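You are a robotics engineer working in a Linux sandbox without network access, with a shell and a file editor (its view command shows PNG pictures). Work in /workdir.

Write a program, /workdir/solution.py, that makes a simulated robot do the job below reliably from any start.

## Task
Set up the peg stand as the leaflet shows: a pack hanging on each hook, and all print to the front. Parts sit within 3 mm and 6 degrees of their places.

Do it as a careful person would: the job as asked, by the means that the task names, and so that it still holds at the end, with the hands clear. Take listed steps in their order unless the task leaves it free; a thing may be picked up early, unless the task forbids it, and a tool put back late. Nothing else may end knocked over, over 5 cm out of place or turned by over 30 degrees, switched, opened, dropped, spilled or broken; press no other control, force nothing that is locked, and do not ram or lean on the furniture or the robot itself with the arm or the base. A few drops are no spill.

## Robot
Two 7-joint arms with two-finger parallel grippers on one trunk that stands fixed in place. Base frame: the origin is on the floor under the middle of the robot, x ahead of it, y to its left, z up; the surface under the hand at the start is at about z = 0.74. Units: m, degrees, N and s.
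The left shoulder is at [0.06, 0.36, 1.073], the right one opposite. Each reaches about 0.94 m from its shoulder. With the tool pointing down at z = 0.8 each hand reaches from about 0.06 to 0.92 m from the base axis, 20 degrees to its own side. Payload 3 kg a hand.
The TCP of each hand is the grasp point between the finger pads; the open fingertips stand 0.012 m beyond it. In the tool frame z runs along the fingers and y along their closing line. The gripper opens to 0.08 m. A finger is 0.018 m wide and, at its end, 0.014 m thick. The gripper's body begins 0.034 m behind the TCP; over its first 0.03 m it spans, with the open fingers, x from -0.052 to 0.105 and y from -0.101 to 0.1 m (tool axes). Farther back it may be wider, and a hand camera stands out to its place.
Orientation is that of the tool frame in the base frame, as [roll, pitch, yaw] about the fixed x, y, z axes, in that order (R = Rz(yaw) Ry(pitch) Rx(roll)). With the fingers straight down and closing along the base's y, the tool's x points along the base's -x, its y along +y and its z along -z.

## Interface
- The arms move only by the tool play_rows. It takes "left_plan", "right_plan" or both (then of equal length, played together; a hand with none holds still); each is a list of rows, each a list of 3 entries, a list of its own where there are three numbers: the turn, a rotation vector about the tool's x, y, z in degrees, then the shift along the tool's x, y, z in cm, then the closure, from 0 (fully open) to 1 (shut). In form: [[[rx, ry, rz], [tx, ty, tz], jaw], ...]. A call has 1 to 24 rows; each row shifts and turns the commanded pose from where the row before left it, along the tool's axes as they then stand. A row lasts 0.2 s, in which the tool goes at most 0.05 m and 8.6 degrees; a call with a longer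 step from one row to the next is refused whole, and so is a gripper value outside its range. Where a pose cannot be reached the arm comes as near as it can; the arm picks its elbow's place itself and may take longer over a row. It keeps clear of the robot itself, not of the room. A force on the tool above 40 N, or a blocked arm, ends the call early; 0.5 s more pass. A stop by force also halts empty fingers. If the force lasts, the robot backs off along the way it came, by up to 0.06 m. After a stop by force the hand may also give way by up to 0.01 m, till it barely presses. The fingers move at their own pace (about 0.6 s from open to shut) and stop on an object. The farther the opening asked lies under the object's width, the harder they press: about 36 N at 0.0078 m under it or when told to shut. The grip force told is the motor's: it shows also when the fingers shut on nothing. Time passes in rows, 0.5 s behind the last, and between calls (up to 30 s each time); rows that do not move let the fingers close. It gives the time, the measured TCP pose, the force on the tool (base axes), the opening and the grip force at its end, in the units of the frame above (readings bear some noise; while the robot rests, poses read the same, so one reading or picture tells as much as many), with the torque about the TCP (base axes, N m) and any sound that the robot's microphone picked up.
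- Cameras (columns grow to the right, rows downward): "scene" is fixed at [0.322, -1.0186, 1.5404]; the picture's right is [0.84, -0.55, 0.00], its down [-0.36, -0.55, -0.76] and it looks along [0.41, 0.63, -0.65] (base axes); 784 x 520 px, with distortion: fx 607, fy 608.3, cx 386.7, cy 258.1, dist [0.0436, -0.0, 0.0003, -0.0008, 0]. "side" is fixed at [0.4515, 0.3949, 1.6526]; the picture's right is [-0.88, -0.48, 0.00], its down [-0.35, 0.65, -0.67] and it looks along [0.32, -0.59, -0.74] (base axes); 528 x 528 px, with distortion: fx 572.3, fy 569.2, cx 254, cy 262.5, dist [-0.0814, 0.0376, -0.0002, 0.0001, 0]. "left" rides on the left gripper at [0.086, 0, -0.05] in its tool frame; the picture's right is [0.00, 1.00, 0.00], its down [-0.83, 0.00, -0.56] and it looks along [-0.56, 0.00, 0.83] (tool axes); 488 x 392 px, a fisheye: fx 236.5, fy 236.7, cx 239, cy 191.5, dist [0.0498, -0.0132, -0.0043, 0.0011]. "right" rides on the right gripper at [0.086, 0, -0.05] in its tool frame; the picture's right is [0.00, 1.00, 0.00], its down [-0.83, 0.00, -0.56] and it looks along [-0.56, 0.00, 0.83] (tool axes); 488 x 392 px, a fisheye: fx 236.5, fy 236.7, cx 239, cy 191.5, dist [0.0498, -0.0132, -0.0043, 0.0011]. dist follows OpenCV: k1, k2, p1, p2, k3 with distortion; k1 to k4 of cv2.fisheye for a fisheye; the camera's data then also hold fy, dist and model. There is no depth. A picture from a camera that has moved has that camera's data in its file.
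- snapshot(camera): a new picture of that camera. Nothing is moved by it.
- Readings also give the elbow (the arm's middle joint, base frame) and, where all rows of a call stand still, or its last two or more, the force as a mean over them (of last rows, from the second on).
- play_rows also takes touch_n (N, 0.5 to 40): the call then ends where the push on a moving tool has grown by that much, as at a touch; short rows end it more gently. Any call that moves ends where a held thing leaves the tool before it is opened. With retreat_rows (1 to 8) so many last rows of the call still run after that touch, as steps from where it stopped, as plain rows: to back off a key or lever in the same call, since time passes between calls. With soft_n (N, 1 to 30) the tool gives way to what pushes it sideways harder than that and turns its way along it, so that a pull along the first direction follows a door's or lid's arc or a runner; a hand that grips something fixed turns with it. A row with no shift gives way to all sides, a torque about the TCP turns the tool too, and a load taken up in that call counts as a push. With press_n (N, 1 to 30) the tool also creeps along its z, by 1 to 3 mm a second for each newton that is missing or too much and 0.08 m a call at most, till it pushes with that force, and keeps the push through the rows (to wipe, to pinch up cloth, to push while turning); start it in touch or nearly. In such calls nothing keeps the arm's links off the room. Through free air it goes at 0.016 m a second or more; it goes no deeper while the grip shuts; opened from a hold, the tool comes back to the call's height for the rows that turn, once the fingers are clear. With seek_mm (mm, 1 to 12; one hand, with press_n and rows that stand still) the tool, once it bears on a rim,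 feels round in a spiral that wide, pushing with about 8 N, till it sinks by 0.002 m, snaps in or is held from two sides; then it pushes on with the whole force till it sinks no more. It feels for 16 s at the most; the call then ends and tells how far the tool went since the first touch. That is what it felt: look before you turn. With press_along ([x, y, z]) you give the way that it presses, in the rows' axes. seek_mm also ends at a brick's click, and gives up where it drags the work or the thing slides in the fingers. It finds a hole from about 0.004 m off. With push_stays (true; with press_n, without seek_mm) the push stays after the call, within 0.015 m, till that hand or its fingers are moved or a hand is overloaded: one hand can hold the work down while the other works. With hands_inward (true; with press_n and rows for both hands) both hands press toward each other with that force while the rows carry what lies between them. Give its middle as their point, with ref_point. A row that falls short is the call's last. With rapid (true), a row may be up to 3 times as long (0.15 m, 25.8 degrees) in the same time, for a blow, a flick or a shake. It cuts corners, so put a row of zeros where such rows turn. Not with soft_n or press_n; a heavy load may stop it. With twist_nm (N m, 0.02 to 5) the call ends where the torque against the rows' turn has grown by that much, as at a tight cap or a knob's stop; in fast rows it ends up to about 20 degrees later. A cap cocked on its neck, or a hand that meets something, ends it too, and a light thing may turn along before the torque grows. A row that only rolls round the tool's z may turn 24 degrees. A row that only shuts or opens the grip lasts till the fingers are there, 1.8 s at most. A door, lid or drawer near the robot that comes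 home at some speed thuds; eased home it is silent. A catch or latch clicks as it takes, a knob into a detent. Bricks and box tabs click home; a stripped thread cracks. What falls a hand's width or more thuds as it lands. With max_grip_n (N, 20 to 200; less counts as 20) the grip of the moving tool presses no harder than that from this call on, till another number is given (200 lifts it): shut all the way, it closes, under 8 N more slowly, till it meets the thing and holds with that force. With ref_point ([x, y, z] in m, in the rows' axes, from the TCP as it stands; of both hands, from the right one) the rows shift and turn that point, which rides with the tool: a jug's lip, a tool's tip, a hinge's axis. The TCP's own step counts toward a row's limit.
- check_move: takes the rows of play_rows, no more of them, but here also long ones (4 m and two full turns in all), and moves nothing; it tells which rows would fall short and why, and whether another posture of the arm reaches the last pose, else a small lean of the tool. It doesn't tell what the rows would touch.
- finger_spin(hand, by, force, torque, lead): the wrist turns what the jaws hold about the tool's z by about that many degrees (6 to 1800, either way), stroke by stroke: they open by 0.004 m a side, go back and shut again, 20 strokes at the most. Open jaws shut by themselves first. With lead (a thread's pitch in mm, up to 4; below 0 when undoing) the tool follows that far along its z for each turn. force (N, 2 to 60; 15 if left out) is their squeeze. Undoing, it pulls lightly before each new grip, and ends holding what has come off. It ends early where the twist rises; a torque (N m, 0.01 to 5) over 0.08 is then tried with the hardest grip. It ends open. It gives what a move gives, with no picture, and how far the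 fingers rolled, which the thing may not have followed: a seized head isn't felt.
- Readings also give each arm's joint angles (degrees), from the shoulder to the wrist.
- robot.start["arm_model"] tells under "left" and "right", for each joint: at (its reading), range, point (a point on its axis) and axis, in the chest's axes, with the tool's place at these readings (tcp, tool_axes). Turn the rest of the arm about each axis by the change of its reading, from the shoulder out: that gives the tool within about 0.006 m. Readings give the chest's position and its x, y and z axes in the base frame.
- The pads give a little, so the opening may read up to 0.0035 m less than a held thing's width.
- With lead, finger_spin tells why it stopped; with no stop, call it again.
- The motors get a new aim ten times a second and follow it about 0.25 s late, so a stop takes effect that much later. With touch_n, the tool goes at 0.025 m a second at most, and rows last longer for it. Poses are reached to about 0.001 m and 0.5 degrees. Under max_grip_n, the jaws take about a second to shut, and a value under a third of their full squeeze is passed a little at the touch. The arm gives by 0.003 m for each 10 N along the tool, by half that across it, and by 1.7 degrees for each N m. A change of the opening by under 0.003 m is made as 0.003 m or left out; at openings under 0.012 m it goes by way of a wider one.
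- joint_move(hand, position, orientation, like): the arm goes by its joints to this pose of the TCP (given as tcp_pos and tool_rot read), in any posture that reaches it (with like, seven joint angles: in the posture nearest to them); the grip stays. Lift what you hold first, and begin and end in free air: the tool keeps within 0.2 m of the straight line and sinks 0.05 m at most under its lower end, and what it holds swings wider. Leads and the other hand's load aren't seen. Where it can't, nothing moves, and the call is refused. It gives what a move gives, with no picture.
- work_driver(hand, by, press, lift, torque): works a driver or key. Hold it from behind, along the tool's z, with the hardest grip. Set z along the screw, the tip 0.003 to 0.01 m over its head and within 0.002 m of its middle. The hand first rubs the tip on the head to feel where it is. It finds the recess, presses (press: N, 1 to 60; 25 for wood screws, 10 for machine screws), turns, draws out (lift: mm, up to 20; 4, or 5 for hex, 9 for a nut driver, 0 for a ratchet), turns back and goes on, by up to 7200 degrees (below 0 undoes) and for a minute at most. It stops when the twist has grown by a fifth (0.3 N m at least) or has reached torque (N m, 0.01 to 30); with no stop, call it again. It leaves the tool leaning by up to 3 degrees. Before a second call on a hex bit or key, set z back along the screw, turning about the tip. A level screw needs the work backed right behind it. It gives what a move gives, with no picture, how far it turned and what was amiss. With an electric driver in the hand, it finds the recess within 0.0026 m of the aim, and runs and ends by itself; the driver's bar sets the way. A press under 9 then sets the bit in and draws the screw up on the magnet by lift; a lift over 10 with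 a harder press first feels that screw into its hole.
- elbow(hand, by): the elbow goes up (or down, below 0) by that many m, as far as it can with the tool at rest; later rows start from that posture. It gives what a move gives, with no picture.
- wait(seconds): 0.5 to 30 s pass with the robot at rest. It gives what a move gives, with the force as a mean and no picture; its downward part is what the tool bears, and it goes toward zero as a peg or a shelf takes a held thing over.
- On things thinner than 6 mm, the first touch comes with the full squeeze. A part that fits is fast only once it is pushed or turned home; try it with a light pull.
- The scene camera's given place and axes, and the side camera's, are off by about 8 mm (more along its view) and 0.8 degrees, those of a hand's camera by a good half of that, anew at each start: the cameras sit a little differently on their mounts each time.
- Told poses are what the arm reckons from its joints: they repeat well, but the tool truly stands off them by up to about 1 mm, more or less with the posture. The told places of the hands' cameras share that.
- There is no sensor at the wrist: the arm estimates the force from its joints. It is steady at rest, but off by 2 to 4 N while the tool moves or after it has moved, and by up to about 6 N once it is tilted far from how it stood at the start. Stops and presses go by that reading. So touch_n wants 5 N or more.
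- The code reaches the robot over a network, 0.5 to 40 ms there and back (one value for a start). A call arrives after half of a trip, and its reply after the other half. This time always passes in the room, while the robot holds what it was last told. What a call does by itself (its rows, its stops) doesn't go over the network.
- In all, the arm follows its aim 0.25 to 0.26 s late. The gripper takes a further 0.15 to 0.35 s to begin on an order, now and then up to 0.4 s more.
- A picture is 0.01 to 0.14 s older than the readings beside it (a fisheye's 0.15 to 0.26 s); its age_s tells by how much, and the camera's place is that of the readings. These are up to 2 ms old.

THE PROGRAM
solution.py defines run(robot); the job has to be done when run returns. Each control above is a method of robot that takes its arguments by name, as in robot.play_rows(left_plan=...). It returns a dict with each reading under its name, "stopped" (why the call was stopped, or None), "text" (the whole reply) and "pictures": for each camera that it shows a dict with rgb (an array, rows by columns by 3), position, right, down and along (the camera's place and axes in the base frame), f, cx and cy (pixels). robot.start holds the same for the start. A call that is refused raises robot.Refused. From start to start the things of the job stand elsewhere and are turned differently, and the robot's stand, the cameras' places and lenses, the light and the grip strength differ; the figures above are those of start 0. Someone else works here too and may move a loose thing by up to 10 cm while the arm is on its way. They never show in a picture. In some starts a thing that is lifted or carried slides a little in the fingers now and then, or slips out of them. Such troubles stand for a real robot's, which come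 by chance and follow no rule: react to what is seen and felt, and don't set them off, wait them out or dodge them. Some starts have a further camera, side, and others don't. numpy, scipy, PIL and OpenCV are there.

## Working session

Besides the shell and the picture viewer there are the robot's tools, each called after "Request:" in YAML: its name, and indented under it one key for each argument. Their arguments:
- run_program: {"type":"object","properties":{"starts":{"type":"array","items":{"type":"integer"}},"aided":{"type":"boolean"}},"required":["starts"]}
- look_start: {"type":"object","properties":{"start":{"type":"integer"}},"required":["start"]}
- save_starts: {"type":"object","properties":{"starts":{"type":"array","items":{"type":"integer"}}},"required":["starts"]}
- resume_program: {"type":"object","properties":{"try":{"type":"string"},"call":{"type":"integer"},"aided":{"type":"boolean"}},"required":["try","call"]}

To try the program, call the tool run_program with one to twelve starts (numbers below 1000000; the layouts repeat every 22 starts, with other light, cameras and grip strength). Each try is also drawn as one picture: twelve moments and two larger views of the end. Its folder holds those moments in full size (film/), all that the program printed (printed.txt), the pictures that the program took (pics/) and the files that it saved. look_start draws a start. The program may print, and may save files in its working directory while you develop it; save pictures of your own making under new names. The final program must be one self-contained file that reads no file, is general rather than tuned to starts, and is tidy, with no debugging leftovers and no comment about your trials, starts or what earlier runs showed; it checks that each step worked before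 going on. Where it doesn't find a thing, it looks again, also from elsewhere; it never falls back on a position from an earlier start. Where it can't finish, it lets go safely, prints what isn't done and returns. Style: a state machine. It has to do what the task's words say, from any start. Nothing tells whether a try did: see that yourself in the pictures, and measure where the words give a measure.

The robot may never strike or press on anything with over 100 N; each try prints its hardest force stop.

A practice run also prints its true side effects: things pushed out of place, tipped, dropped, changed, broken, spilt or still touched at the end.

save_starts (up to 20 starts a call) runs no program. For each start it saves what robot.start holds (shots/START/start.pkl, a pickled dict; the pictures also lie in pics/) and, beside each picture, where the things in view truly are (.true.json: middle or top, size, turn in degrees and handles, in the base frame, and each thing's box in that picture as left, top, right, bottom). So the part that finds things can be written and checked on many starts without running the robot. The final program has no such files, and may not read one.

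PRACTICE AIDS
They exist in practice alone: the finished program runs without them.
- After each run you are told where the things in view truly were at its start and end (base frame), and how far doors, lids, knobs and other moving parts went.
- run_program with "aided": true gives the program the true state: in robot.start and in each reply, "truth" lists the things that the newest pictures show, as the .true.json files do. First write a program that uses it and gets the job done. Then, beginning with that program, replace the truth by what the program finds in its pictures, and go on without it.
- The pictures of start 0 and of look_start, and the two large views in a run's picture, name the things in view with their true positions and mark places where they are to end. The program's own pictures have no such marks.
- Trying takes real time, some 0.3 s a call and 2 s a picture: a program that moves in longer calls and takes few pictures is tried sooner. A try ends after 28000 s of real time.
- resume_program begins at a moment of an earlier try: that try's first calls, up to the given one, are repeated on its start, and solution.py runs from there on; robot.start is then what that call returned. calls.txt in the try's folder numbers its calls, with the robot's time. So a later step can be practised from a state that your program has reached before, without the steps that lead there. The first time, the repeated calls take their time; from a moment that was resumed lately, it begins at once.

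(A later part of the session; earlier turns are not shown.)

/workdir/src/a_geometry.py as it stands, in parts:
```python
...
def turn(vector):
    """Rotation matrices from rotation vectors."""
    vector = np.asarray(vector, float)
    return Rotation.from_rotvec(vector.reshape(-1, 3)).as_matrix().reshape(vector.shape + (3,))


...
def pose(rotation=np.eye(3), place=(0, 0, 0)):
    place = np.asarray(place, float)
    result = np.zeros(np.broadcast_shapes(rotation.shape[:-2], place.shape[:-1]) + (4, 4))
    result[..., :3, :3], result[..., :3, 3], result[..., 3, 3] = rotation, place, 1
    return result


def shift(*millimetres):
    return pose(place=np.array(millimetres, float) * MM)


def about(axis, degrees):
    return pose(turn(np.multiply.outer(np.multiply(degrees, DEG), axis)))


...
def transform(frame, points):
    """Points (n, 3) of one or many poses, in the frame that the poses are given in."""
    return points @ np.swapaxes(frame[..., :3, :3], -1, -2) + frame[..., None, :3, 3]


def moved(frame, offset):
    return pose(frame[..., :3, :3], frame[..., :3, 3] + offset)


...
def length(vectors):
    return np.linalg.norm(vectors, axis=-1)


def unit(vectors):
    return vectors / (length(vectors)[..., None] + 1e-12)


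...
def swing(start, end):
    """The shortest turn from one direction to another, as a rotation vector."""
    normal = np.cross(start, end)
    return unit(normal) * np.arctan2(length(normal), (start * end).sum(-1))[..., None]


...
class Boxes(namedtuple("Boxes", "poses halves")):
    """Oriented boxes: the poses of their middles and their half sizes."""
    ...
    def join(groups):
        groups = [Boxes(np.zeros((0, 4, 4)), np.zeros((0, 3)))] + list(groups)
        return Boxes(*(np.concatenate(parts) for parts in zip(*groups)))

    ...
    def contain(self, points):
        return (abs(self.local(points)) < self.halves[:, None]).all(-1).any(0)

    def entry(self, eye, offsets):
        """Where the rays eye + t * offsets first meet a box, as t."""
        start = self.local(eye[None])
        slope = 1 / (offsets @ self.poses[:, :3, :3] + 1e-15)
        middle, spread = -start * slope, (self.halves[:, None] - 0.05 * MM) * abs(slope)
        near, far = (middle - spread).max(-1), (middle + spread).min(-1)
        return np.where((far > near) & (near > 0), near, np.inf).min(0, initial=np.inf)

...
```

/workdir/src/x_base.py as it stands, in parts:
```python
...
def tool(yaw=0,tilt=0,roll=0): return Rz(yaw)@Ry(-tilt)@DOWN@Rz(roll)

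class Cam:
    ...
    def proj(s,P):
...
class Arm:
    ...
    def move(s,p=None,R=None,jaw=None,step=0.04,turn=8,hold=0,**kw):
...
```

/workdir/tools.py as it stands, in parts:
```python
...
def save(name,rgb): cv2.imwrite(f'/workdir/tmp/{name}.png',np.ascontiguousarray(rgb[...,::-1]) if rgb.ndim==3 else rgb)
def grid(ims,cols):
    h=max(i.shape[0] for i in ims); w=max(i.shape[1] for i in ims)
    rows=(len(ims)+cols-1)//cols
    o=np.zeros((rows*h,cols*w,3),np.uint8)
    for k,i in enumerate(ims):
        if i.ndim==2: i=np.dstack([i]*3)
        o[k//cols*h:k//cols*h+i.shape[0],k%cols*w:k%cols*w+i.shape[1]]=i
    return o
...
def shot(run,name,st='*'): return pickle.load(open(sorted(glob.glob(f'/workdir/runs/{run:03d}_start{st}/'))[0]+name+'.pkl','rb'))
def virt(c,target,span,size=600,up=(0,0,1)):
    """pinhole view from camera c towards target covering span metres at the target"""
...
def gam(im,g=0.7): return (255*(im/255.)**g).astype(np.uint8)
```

View /workdir/tmp/a.png

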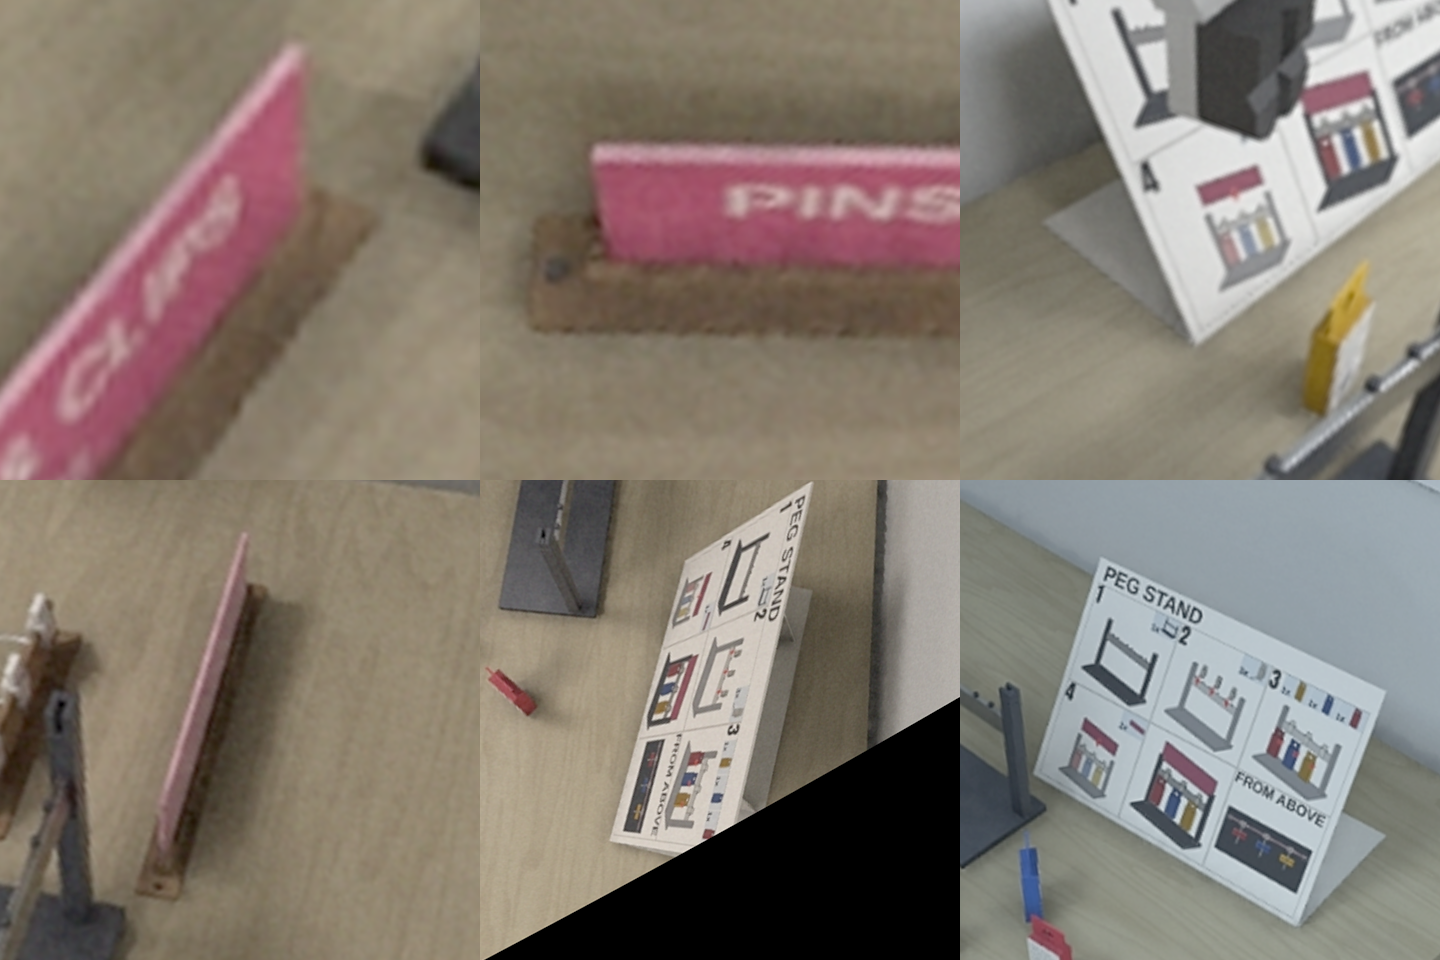

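```bash
cd /workdir; cat > v1.py <<'E'
from tools import *
from scipy.spatial.transform import Rotation as Rot
np.set_printoptions(precision=2,suppress=True,linewidth=200)
for n in (22,25):
    for v in 'v0 v1 v2 v3 v4 v5 l0 l1 l2'.split():
        s=shot(8,v,n); c=Cam(s['pic'])
        g=np.stack(np.meshgrid(np.arange(.52,.6,.01),np.arange(-.7,.3,.02),[.74]),-1).reshape(-1,3); uv=c.proj(g).astype(int)
        ok=(np.hypot(*(uv-[239,191]).T)<150)&(uv[:,1]<250)&(uv[:,1]>0)
        px=c.rgb[uv[ok,1],uv[ok,0]]
        print(n,v,(c.p-s['p'])@s['R']*1e3,Rot.from_matrix(s['R'].T@c.R).as_euler('xyz',degrees=True),s['pic']['age_s'],np.median(px,0) if len(px) else '', c.rgb[385,240])
for n in range(22,33):
    s=shot(8,'v2',n); c=Cam(s['pic']);g=np.stack(np.meshgrid(np.arange(.52,.6,.01),np.arange(-.5,-.1,.02),[.74]),-1).reshape(-1,3); uv=c.proj(g).astype(int)
    print(n,np.median(c.rgb[uv[:,1],uv[:,0]],0),c.rgb.shape,s['pic']['f'],s['pic']['cx'],s['pic']['cy'],end=' | ')
E
python3 v1.py
```

```text
22 v0 [ 86.03  -0.32 -51.35] [-34.27  -0.01  90.01] 0.255 [128. 110.  83.] [78 71 62]
22 v1 [ 85.82  -0.02 -51.55] [-34.29   0.03  89.97] 0.23 [120. 105.  83.] [86 78 68]
22 v2 [ 86.22  -0.26 -51.52] [-34.27  -0.02  90.01] 0.249 [128. 111.  84.] [83 78 70]
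22 v3 [ 85.99  -0.31 -51.69] [-34.28  -0.04  89.95] 0.253 [123. 106.  79.] [92 85 78]
22 v4 [ 86.48  -0.58 -51.45] [-34.23  -0.06  89.96] 0.261 [130. 113.  87.] [127 116 104]
22 v5 [ 85.81   0.58 -51.64] [-34.14   0.03  90.  ] 0.257 [139.5 121.5  93. ] [109  97  84]
22 l0 [ 86.51  -0.83 -50.5 ] [-34.29   0.01  89.92] 0.206 [126. 112.  88.] [78 73 66]
22 l1 [ 85.68  -0.6  -50.62] [-34.19   0.01  89.93] 0.212 [133. 121.  98.] [89 82 72]
22 l2 [ 86.77  -0.13 -50.45] [-34.23  -0.06  90.02] 0.211 [131. 116.  91.] [91 85 78]
25 v0 [ 86.23   0.39 -51.45] [-34.25   0.01  90.03] 0.186 [120.  110.   91.5] [128 127 127]
25 v1 [ 86.64   0.06 -51.15] [-34.25   0.06  90.07] 0.2 [103.  97.  82.] [80 81 79]
25 v2 [ 86.41   0.46 -51.45] [-34.23   0.05  90.03] 0.192 [113. 105.  88.] [130 130 131]
25 v3 [ 86.47   0.48 -51.56] [-34.21   0.07  90.07] 0.207 [112. 103.  85.] [174 171 170]
25 v4 [ 85.94   0.11 -51.35] [-34.2    0.02  90.04] 0.198 [115. 100.  83.] [109 111 111]
25 v5 [ 85.79  -0.45 -51.35] [-34.25  -0.03  90.04] 0.178 [118. 110.  93.] [123 125 126]
25 l0 [ 85.89   0.87 -50.65] [-34.21   0.05  90.04] 0.204 [123.  109.   90.5] [79 74 71]
25 l1 [ 87.06   0.81 -50.62] [-34.19   0.03  90.04] 0.195 [123. 112.  96.] [73 66 60]
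25 l2 [ 85.46   0.44 -50.65] [-34.25   0.01  90.02] 0.21 [114. 102.  84.] [105 101 103]
22 [125. 108.  82.] (392, 488, 3) 236.5 239.0 191.5 | 23 [145. 138. 119.] (392, 488, 3) 236.5 239.0 191.5 | 24 [138. 134. 119.] (392, 488, 3) 236.5 239.0 191.5 | 25 [110.5 102.   86. ] (392, 488, 3) 236.5 239.0 191.5 | 26 [108.5  99.   79. ] (392, 488, 3) 236.5 239.0 191.5 | 27 [127.5 118.   99.5] (392, 488, 3) 236.5 239.0 191.5 | 28 [139.  130.5 111. ] (392, 488, 3) 236.5 239.0 191.5 | 29 [154. 138. 113.] (392, 488, 3) 236.5 239.0 191.5 | 30 [151. 145. 122.] (392, 488, 3) 236.5 239.0 191.5 | 31 [142. 127.  96.] (392, 488, 3) 236.5 239.0 191.5 | 32 [136. 125. 100.] (392, 488, 3) 236.5 239.0 191.5 | 
```

```bash
cd /workdir; cat > src/x_t5.py <<'E'
def run(robot):
    A=Arm(robot,'right'); out=[]
    def mv(d,**kw):
        A.move(A.cp+np.array(d)*1e-3,hold=1,**kw)
        r=robot.snapshot(camera='right'); out.append(dict(cp=A.cp.copy(),p=A.p.copy(),R=A.R.copy(),q=A.q,pic=r['pictures']['right']))
    A.move([0.72,-0.25,1.0],tool(0,0)); A.move([0.70,-0.25,0.86],tool(0,0))
    mv([0,0,0]);mv([0,0,0])
    for k in range(7): mv([0,0.3,0])
    for k in range(5): mv([0,-0.3,0])
    for k in range(6): mv([0.3,0,0])
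    for k in range(4): mv([0,0,-2])
    pickle.dump(out,open('out.pkl','wb'))
E
cat src/x_base.py src/x_t5.py > solution.py
cat > v1.py <<'E'
from tools import *
np.set_printoptions(precision=2,suppress=True,linewidth=200)
o=pickle.load(open(glob.glob('runs/010*/out.pkl')[0],'rb'))
c0=Cam(o[0]['pic'])
g=np.stack(list(np.meshgrid(np.arange(.55,.72,.0003),np.arange(-.42,-.08,.0003),indexing='ij')),-1); g=np.dstack([g,np.full(g.shape[:2],.745)])
def ortho(rgb):
    m=c0.proj(g).astype(np.float32); return cv2.GaussianBlur(cv2.remap(rgb.mean(2).astype(np.float32),m[...,0],m[...,1],cv2.INTER_CUBIC),(0,0),1.5)
r=ortho(o[0]['pic']['rgb']); save('a',r.astype(np.uint8))
for s in o:
    W=np.eye(2,3,dtype=np.float32); _,W=cv2.findTransformECC(r,ortho(s['pic']['rgb']),W,cv2.MOTION_AFFINE,(3,50,1e-6))
    ctr=np.array([(c0.p[1]+.42)/.0003,(c0.p[0]-.55)/.0003,1]); d=(W@ctr-ctr[:2])[::-1]*-.3
    print('cmd',(s['cp']-o[0]['cp'])*1e3,'tcp',(s['p']-o[0]['p'])*1e3,'cam',(np.array(s['pic']['position'])-c0.p)*1e3,'seen',d)
E
```

```text
(no output)
```

Request:
run_program:
  starts: [33]
  aided: true

```text
start 33: the program ran to its end; ended at 25 s after 50 calls; force stops 0; side effects: none; picture: runs/010_start33/film.png
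truly, at the start (base frame, m): display hook middle [0.68, 0.115, 0.785], turned -90.0 degrees; pack of hair pins middle [0.736, -0.46, 0.793], turned 40.0 degrees; display hook middle [0.68, 0.05, 0.785], turned -90.0 degrees; pack of hair ties middle [0.716, -0.715, 0.793], turned -17.0 degrees; display hook middle [0.68, -0.015, 0.785], turned -90.0 degrees; pack of hair clips middle [0.81, -0.527, 0.793], turned -163.0 degrees; header board middle [0.845, 0.08, 0.781], turned -90.0 degrees; peg stand frame middle [0.76, -0.25, 0.848], turned -90.0 degrees
truly, at the end (base frame, m): display hook middle [0.68, 0.115, 0.785], turned -90.0 degrees; pack of hair pins middle [0.736, -0.46, 0.793], turned 40.0 degrees; display hook middle [0.68, 0.05, 0.785], turned -90.0 degrees; pack of hair ties middle [0.716, -0.715, 0.793], turned -17.0 degrees; display hook middle [0.68, -0.015, 0.785], turned -90.0 degrees; pack of hair clips middle [0.81, -0.527, 0.793], turned -163.0 degrees; header board middle [0.845, 0.08, 0.781], turned -90.0 degrees; peg stand frame middle [0.76, -0.25, 0.848], turned -90.0 degrees; leaflet middle [0.973, -0.501, 0.873], turned -91.0 degrees
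```

```bash
cd /workdir; python3 v1.py
```

```text
cmd [0. 0. 0.] tcp [0. 0. 0.] cam [0. 0. 0.] seen [-0.  0.]
cmd [0. 0. 0.] tcp [0. 0. 0.] cam [ 0.  -0.1  0. ] seen [0.01 0.03]
cmd [0.  0.3 0. ] tcp [0. 0. 0.] cam [0. 0. 0.] seen [0.02 0.03]
cmd [0.  0.6 0. ] tcp [-0.5  0.8  0.1] cam [-0.4  0.9  0.1] seen [-0.13  0.16]
cmd [0.  0.9 0. ] tcp [-0.5  0.7  0.1] cam [-0.4  0.9  0.2] seen [-0.13  0.35]
cmd [0.  1.2 0. ] tcp [-0.5  0.7  0.1] cam [-0.4  0.9  0.1] seen [-0.13  0.34]
cmd [0.  1.5 0. ] tcp [-0.5  0.7  0.1] cam [-0.4  0.9  0.1] seen [-0.13  0.35]
cmd [0.  1.8 0. ] tcp [-0.1  2.2 -0.1] cam [-0.1  2.   0.3] seen [0.02 0.86]
cmd [0.  2.1 0. ] tcp [-0.1  2.1 -0.1] cam [-0.1  2.   0.3] seen [0.02 0.85]
cmd [0.  1.8 0. ] tcp [-0.1  2.1 -0.1] cam [-0.1  2.   0.3] seen [0.02 0.85]
cmd [0.  1.5 0. ] tcp [-0.1  2.1 -0.1] cam [-0.1  2.   0.3] seen [0.02 0.86]
cmd [0.  1.2 0. ] tcp [-0.3  0.9  0. ] cam [-0.5  0.7  0.1] seen [-0.13  0.31]
cmd [0.  0.9 0. ] tcp [-0.3  0.9 -0.1] cam [-0.5  0.8  0.1] seen [-0.13  0.36]
cmd [0.  0.6 0. ] tcp [-0.3  0.9  0. ] cam [-0.5  0.7  0.1] seen [-0.12  0.34]
cmd [0.3 0.6 0. ] tcp [-0.3  0.9  0. ] cam [-0.5  0.8  0.1] seen [-0.13  0.36]
cmd [0.6 0.6 0. ] tcp [ 0.5  0.7 -0.6] cam [ 0.5  0.7 -0.6] seen [0.08 0.27]
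cmd [0.9 0.6 0. ] tcp [ 0.5  0.8 -0.6] cam [ 0.5  0.7 -0.6] seen [0.07 0.33]
cmd [1.2 0.6 0. ] tcp [ 0.5  0.7 -0.6] cam [ 0.5  0.7 -0.6] seen [0.07 0.33]
cmd [1.5 0.6 0. ] tcp [ 1.5  0.8 -0.4] cam [ 1.3  0.7 -0.2] seen [0.28 0.16]
cmd [1.8 0.6 0. ] tcp [ 1.5  0.9 -0.3] cam [ 1.3  0.7 -0.2] seen [0.38 0.28]
cmd [ 1.8  0.6 -2. ] tcp [ 1.4  0.8 -2.1] cam [ 1.3  0.9 -1.7] seen [0.18 0.28]
cmd [ 1.8  0.6 -4. ] tcp [ 1.2  0.7 -4. ] cam [ 1.3  0.7 -3.8] seen [-0.14 -0.37]
cmd [ 1.8  0.6 -6. ] tcp [ 1.3  0.8 -5.9] cam [ 1.2  0.7 -5.9] seen [-0.47 -0.19]
cmd [ 1.8  0.6 -8. ] tcp [ 1.1  0.8 -8.1] cam [ 1.1  0.8 -7.7] seen [-0.8  -0.44]
```

```bash
cd /workdir
cat > src/b_shapes.py <<'E'


# ---------------------------------------------------------------- shapes

def scatter(count):
    """Evenly spread points in the square from -1 to 1."""
    steps = np.arange(count)[:, None] + 0.5
    return np.hstack([steps / count, steps * 0.6180339887 % 1]) * 2 - 1


class Shape:
    """A rigid shape with what is needed to find it: coloured surface points and edge points.

    parts: (box, colour); rods: (from, to, radius) in mm; prints: (box, colour) that recolour
    the surface inside them; lines: further edges in mm; rests: the turns in which it can lie.
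    """

    def __init__(self, parts, rods=(), prints=(), lines=(), rests=(np.eye(4),), spacing=2.0, points=500):
        self.blocks = Boxes.join(part for part, _ in parts)
        self.solid = Boxes.join([self.blocks] + [self._round_rod(*rod) for rod in rods])
        signs = np.array(list(itertools.product((-1, 1), repeat=3)))
        self.corners = transform(self.solid.poses, signs * self.solid.halves[:, None]).reshape(-1, 3)
        self.rests = np.array([moved(rest, -Z * transform(rest, self.corners)[:, 2].min()) for rest in rests])
        self._cover(parts, prints, points)
        self._outline(rods, lines, spacing * MM)
        self.radius = length(self.corners - self.middle).max()

    @staticmethod
    def _round_rod(start, end, radius):
        start, end = np.array(start) * MM, np.array(end) * MM
        frame = pose(turn(swing(Z, unit(end - start))), (start + end) / 2)
        return box(0.7 * radius, 0.7 * radius, length(end - start) / 2 / MM, frame)

    def _cover(self, parts, prints, count):
        faces = [(frame, half, axis, side, colour) for (((frame,), (half,)), colour) in parts
                 for axis in range(3) for side in (-1, 1) if colour]
        areas = [4 * half.prod() / half[axis] for _, half, axis, _, _ in faces]
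        columns = []
        for (frame, half, axis, side, colour), area in zip(faces, areas):
            n = max(3, round(count * area / sum(areas)))
            across = sorted(set(range(3)) - {axis}, key=lambda k: -half[k])
            local = np.full((n, 3), float(side))
            local[:, across] = scatter(n)
            columns.append((transform(frame, local * half), np.tile(side * frame[:3, axis], (n, 1)),
                            np.full(n, area / n), np.full(n, colour, object)))
        points, normals, areas, colours = map(np.concatenate, zip(*columns))
        for region, colour in prints:
            colours[region.contain(points)] = colour
        bare = ~self.blocks.contain(points + 0.1 * MM * normals)
        self.points, self.normals, self.areas = points[bare], normals[bare], areas[bare]
        self.palette = sorted(set(colours[bare]))
        self.colours = np.array([self.palette.index(colour) for colour in colours[bare]])
        self.middle = np.average(self.points, axis=0, weights=self.areas)

    def _outline(self, rods, lines, spacing):
        columns = []

        def along(start, end):
            n = max(2, round(length(end - start) / spacing))
            return start + np.outer((np.arange(n) + 0.5) / n, end - start)

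        def add(points, direction, radius=0.0):
            columns.append((points, np.tile(unit(direction), (len(points), 1)), np.full(len(points), radius)))

        for frame, half in zip(*self.blocks):
            for axis, u, v in itertools.product(range(3), (-1, 1), (-1, 1)):
                a, b, c = (frame[:3, (axis + k) % 3] * half[(axis + k) % 3] for k in range(3))
                middle = frame[:3, 3] + u * b + v * c
                points = along(middle - a, middle + a)
                filled = sum(self.blocks.contain(points + 0.1 * MM * (i * unit(b) + j * unit(c)))
                             for i in (-1, 1) for j in (-1, 1))
                add(points[filled == 1], a)
        for start, end, radius in list(rods) + [(start, end, 0) for start, end in lines]:
            start, end = np.array(start) * MM, np.array(end) * MM
            for side in {radius, -radius}:
                add(along(start, end), end - start, side * MM)
        self.edge_points, self.edge_ways, self.edge_radii = map(np.concatenate, zip(*columns))
        self.spacing = spacing


HOOK_PITCH = 85
BAR_TOP = 164.2
POST_TOP = 216
SLOT_FLOOR = 200.4
RACK_PITCH = 65
RACK_TOP = 50
PRONG_DROP = 22
PRONG_REACH = 67.5
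HOLE_MIDDLE = 89.5
HANG_HEIGHT = 94.8
PACK_AHEAD = 35
HEADER_HALF = 140
HEADER_HEIGHT = 70
HOLDER_FLOOR = 6
HOLDER_TOP = 21

LYING = [about(Y, 90), about(Y, -90), about(X, 90), about(X, -90)]

FRAME = Shape(
    [(box((-110, 30), 150, (4, 12)), "dark"), (box(3, 127.6, (136.4, BAR_TOP)), None)]
    + [(part, "dark") for side in (-1, 1) for part in (
        box(7.6, (127.6 * side, 146.6 * side), (12, SLOT_FLOOR)),
        box((2.3, 7.6), (127.6 * side, 146.6 * side), (SLOT_FLOOR, POST_TOP)),
        box((-7.6, -2.3), (127.6 * side, 146.6 * side), (SLOT_FLOOR, POST_TOP)),
        box(2.3, (140.6 * side, 146.6 * side), (SLOT_FLOOR, POST_TOP)))],
    rods=[((0, y, BAR_TOP), (0, y, 171.5), 2.5)
          for y in (k * HOOK_PITCH + side * 13.5 for k in (-1, 0, 1) for side in (-1, 1))],
    spacing=2.5, points=1200)
FRAME.rests = np.eye(4)[None]

RACK = Shape([(box(20, 105, (0, 5)), "brown"), (box(3, 90, (5, RACK_TOP)), "brown")], spacing=3)

HOLDER = Shape([(box(16, 160, (0, HOLDER_FLOOR)), "brown")]
               + [(box((2.5 * side, 8 * side), 146, (HOLDER_FLOOR, HOLDER_TOP)), "brown") for side in (-1, 1)],
               spacing=4)

HOOK = Shape(
    [(box(3.2, 10, (4, 20)), "white"), (box(7, 10, (0, 4)), "white"),
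     (box((-7, -3.7), 10, (-26, 0)), "white"), (box((3.7, 7), 10, (-18, 0)), "white")],
    rods=[((-7, 0, -PRONG_DROP), (-55, 0, -PRONG_DROP), 1.5), ((-55, 0, -PRONG_DROP), (-PRONG_REACH, 0, -18.5), 1.5)],
    rests=[np.eye(4), about(Y, -60), about(X, 180)] + LYING[:1] + LYING[2:], spacing=1.2, points=400)

HOLE = [(-8, 84), (8, 84), (8, 92), (0, 96.5), (-8, 92)]
PACKS = {colour: Shape(
    [(box(10, 23, (0, 76)), colour), (box(1, 23, (76, 84)), colour), (box(1, 23, (96.5, 106)), colour),
     (box(1, (8, 23), (84, 96.5)), colour), (box(1, (-23, -8), (84, 96.5)), colour)],
    prints=[(box((9, 11), 20, (5, 68)), "white")], rests=[np.eye(4)] + LYING, points=700)
    for colour in ("red", "blue", "yellow")}

HEADER = Shape([(box(2, HEADER_HALF, (0, HEADER_HEIGHT)), "pale")],
               prints=[(box((-3, -1.9), HEADER_HALF, (0, HEADER_HEIGHT)), "pink")],
               rests=[shift(0, 0, 0)] + LYING[:2], spacing=3, points=1000)

LEAFLET = Shape([(box((0, 3), 210, (0, 300), about(Y, 30)), "paper"), (box((0, 190), 210, (0, 2)), None)],
                spacing=8, points=900)
LEAFLET.rests = np.eye(4)[None]

FINGERTIP = 12
FINGER_HALF = 9


def hand_boxes(width):
    """Fingers, body, camera and wrist in the tool's frame, the jaws being that far apart."""
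    inner = width / 2 / MM
    fingers = [part for side in (-1, 1) for part in (
        box(FINGER_HALF, (side * inner, side * (inner + 14)), (-10, FINGERTIP)),
        box(10.5, (side * (inner + 1), side * (inner + 21)), (-22, -10)),
        box(10.5, (side * (inner + 8), side * (inner + 28)), (-36, -22)))]
    return Boxes.join(fingers + [
        box(22, 101, (-46, -34)), box(32, 103, (-112, -46)), box((-54, -28), 24, (-100, -56)),
        box((28, 90), 14, (-95, -62)), box(22, 22, (-26, 2), shift(86, 0, -50) @ about(Y, -34.25)),
        box(46, 46, (-260, -112))])


class Thing:
    """A thing in the room; pose is None while its place is not known."""

    def __init__(self, name, shape):
        self.name, self.shape, self.pose = name, shape, None

    @property
    def middle(self):
        return transform(self.pose, self.shape.middle[None])[0]

    @property
    def solid(self):
        return self.shape.solid.at(self.pose)
E
cat > build.sh <<'E'
#!/bin/sh
# build.sh [dev]
cd /workdir; cat src/[a-h]_*.py > sol.py
if [ "$1" = dev ]; then cat sol.py src/z_dev.py > solution.py; elif [ "$1" = final ]; then cp sol.py solution.py; fi
E
chmod +x build.sh; ./build.sh
cat >> tools.py <<'E'
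def draw_boxes(im,v,B,col=(0,255,0)):
    import itertools
    for T,h in zip(*B):
        for a in range(3):
            for u,w in itertools.product((-1,1),repeat=2):
                p=np.zeros((8,3)); p[:,a]=np.linspace(-1,1,8); p[:,(a+1)%3]=u; p[:,(a+2)%3]=w
                P=(p*h)@T[:3,:3].T+T[:3,3]
                if not v.fish and ((P-v.p)@v.R[:,2]).min()<0.01: continue
                cv2.polylines(im,[(np.clip(v.proj(P),-3000,3000)*16).astype(np.int32)],False,col,1,cv2.LINE_AA,4)
    return im
E
cat > v1.py <<'E'
from tools import *
import sol as S
ims=[]
s=shot(8,'v2',25); c=Cam(s['pic']); T=S.pose(s['R'],s['p']); B=S.hand_boxes(s['w']); ims.append(draw_boxes(gam(c.rgb).copy(),c,S.Boxes(B.poses[:7],B.halves[:7]).at(T)))
for a,b in (('lpre','rpre'),('lover0','rover'),('lover1','rover'),('rpre','lpre'),('rpre0','lpre')):
    s=shot(6,a,10); o=shot(6,b,10); c=Cam(s['pic']); T=S.pose(o['R'],o['p']); v=virt(c,o['p']-o['R'][:,2]*.06,.3,490)
    ims.append(draw_boxes(gam(v.rgb).copy(),v,S.hand_boxes(o['w']).at(T)))
save('a',grid(ims,3))
E
python3 v1.py
```

```text
(no output)
```

View /workdir/tmp/a.png

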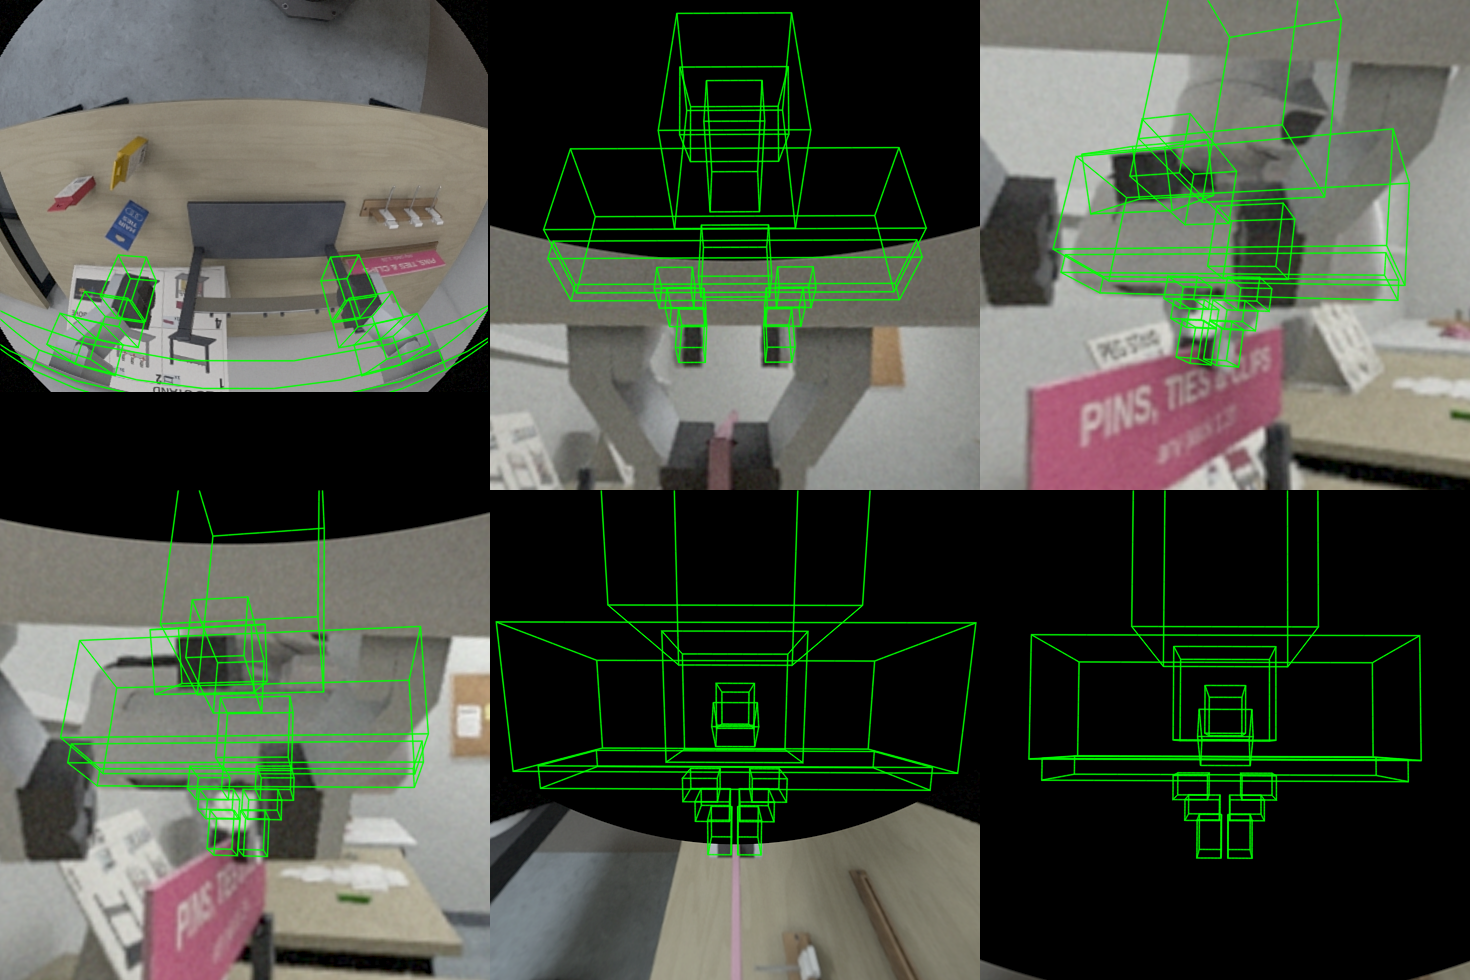

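```bash
cd /workdir; cat >> tools.py <<'E'
PACKCOL={'pack of hair pins':'red','pack of hair ties':'blue','pack of hair clips':'yellow'}
def true_things(tr):
    import sol as S
    out=[]
    for t in tr:
        n=t['name']; T=S.moved(S.about(S.Z,t['yaw']+90),np.array(t['centre']))
        if n=='peg stand frame': out.append(('frame',S.FRAME,T@S.shift(40,0,-108)))
        elif n=='display hook': out.append(('hook',S.HOOK,T@S.shift(30,0,5)))
        elif n=='header board': out+= [('header',S.HEADER,T@S.shift(0,0,-35))]
        elif n=='leaflet': out.append(('leaflet',S.LEAFLET,T@S.shift(-96.5,0,-133)))
        elif n in PACKCOL: out.append((PACKCOL[n],S.PACKS[PACKCOL[n]],T@S.shift(0,0,-53)))
    return out
def all_truth(run,st,names):
    th={}
    for v in names:
        for t in shot(run,v,st)['truth']: th[(t['name'],tuple(t['centre']))]=t
    return list(th.values())
E
cat > v1.py <<'E'
from tools import *
import sol as S
import matplotlib; matplotlib.use('Agg'); import matplotlib.pyplot as plt
D={}
V='v0 v1 v2 v3 v4 l0 l1 l2'.split()
for n in range(22,33):
    th=true_things(all_truth(8,n,V)); H=[t for t in th if t[0]=='header'][0][2]
    th+=[('rack',S.RACK,H@S.shift(-135,-30,-6)),('holder',S.HOLDER,H@S.shift(0,0,-6))]
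    for v in V:
        s=shot(8,v,n); c=Cam(s['pic']); img=cv2.GaussianBlur(c.rgb.astype(np.float32),(0,0),.8)
        B=S.Boxes.join([sh.solid.at(T) for _,sh,T in th]+[S.hand_boxes(.09).at(S.pose(s['R'],s['p']))._replace()])
        def px(P):
            uv=c.proj(P); ok=(B.entry(c.p,P-c.p)>.995)&(np.hypot(*(uv-[239,191]).T)<250)&(uv[:,1]<340)&(uv[:,1]>2)&(uv[:,0]>2)&(uv[:,0]<485); uv=uv.round().astype(int)
            return ok,img[uv[ok,1],uv[ok,0]]
        g=np.stack(np.meshgrid(np.arange(.52,1.,.02),np.arange(-.8,.35,.02),[.74]),-1).reshape(-1,3)
        ok,w=px(g); ref=np.median(w,0); D.setdefault('wood',[]).append(w/ref)
        for nm,sh,T in th:
            P=S.transform(T,sh.points); N=sh.normals@T[:3,:3].T; f=(N*S.unit(c.p-P)).sum(1)>.35
            ok,w=px(P[f])
            for i,col in enumerate(sh.palette): D.setdefault(col+('_h' if nm=='hook' else ''),[]).append(w[sh.colours[f][ok]==i]/ref)
fig,ax=plt.subplots(1,2,figsize=(16,8))
cols=dict(wood='tan',dark='k',white='c',white_h='g',red='r',blue='b',yellow='gold',pink='m',pale='pink',brown='saddlebrown',paper='gray')
for k,v in D.items():
    v=np.concatenate(v); s=v.sum(1); a=(v[:,0]-v[:,1])/s; b=(v[:,2]-v[:,1])/s; l=np.log(s/3+1e-3)
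    print(k,len(v),*[np.percentile(q,[15,50,85]).round(2) for q in (a,b,l)])
    i=np.random.permutation(len(v))[:1200]; ax[0].plot(a[i],b[i],'.',color=cols[k],ms=2); ax[1].plot(b[i],l[i],'.',color=cols[k],ms=2)
ax[0].grid();ax[1].grid();plt.tight_layout();plt.savefig('tmp/a.png',dpi=80)
E
python3 v1.py
```

```text
Traceback (most recent call last):
  File "/workdir/v1.py", line 3, in <module>
    import matplotlib; matplotlib.use('Agg'); import matplotlib.pyplot as plt
    ^^^^^^^^^^^^^^^^^
ModuleNotFoundError: No module named 'matplotlib'
```

```bash
cd /workdir; sed -i '/matplotlib/d;/^fig,ax/,$d' v1.py; cat >> v1.py <<'E'
im=np.full((640,1280,3),235,np.uint8)
cols=dict(wood=(190,160,110),dark=(0,0,0),white=(0,200,200),white_h=(0,160,0),red=(255,0,0),blue=(0,0,255),yellow=(230,200,0),pink=(200,0,200),pale=(255,150,200),brown=(120,60,10),paper=(130,130,130))
for q in np.arange(-1,1.01,.1):
    p=int(320+q*400); cv2.line(im,(p,0),(p,640),(210,)*3); cv2.line(im,(p+640,0),(p+640,640),(210,)*3); cv2.line(im,(0,p),(1280,p),(210,)*3)
for k,v in D.items():
    v=np.concatenate(v); s=v.sum(1); a=(v[:,0]-v[:,1])/s; b=(v[:,2]-v[:,1])/s; l=np.log(s/3+1e-3)
    print(k,len(v),*[np.percentile(q,[15,50,85]).round(2) for q in (a,b,l)])
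    for i in np.random.permutation(len(v))[:1000]:
        cv2.circle(im,(int(320+a[i]*400),int(320-b[i]*400)),1,cols[k],-1); cv2.circle(im,(int(960+b[i]*400),int(320-l[i]*200)),1,cols[k],-1)
save('a',im)
E
python3 v1.py
```

```text
wood 71158 [-0.01 -0.    0.  ] [-0.01  0.    0.01] [-0.21  0.    0.17]
white_h 16373 [-0.02 -0.02  0.01] [0.01 0.05 0.06] [-0.34  0.13  0.35]
red 11647 [0.04 0.24 0.34] [0.01 0.05 0.07] [-0.97 -0.61 -0.21]
white 6173 [-0.02 -0.01 -0.  ] [0.02 0.04 0.06] [-0.59 -0.19  0.11]
blue 11355 [-0.1  -0.07 -0.02] [0.07 0.24 0.33] [-0.92 -0.53 -0.16]
yellow 10972 [0.   0.08 0.1 ] [-0.32 -0.23  0.  ] [-0.68 -0.35 -0.1 ]
pale 1801 [0.02 0.07 0.15] [0.02 0.07 0.11] [-0.3  -0.04  0.12]
pink 19264 [0.11 0.21 0.27] [0.09 0.13 0.15] [-0.49 -0.24  0.01]
dark 43013 [-0.04 -0.03 -0.02] [0.07 0.1  0.11] [-0.9  -0.64 -0.52]
paper 11509 [-0.02 -0.02 -0.01] [0.05 0.06 0.08] [-0.41  0.36  0.56]
brown 14490 [0.02 0.06 0.09] [-0.05 -0.03  0.01] [-0.93 -0.61 -0.32]
```

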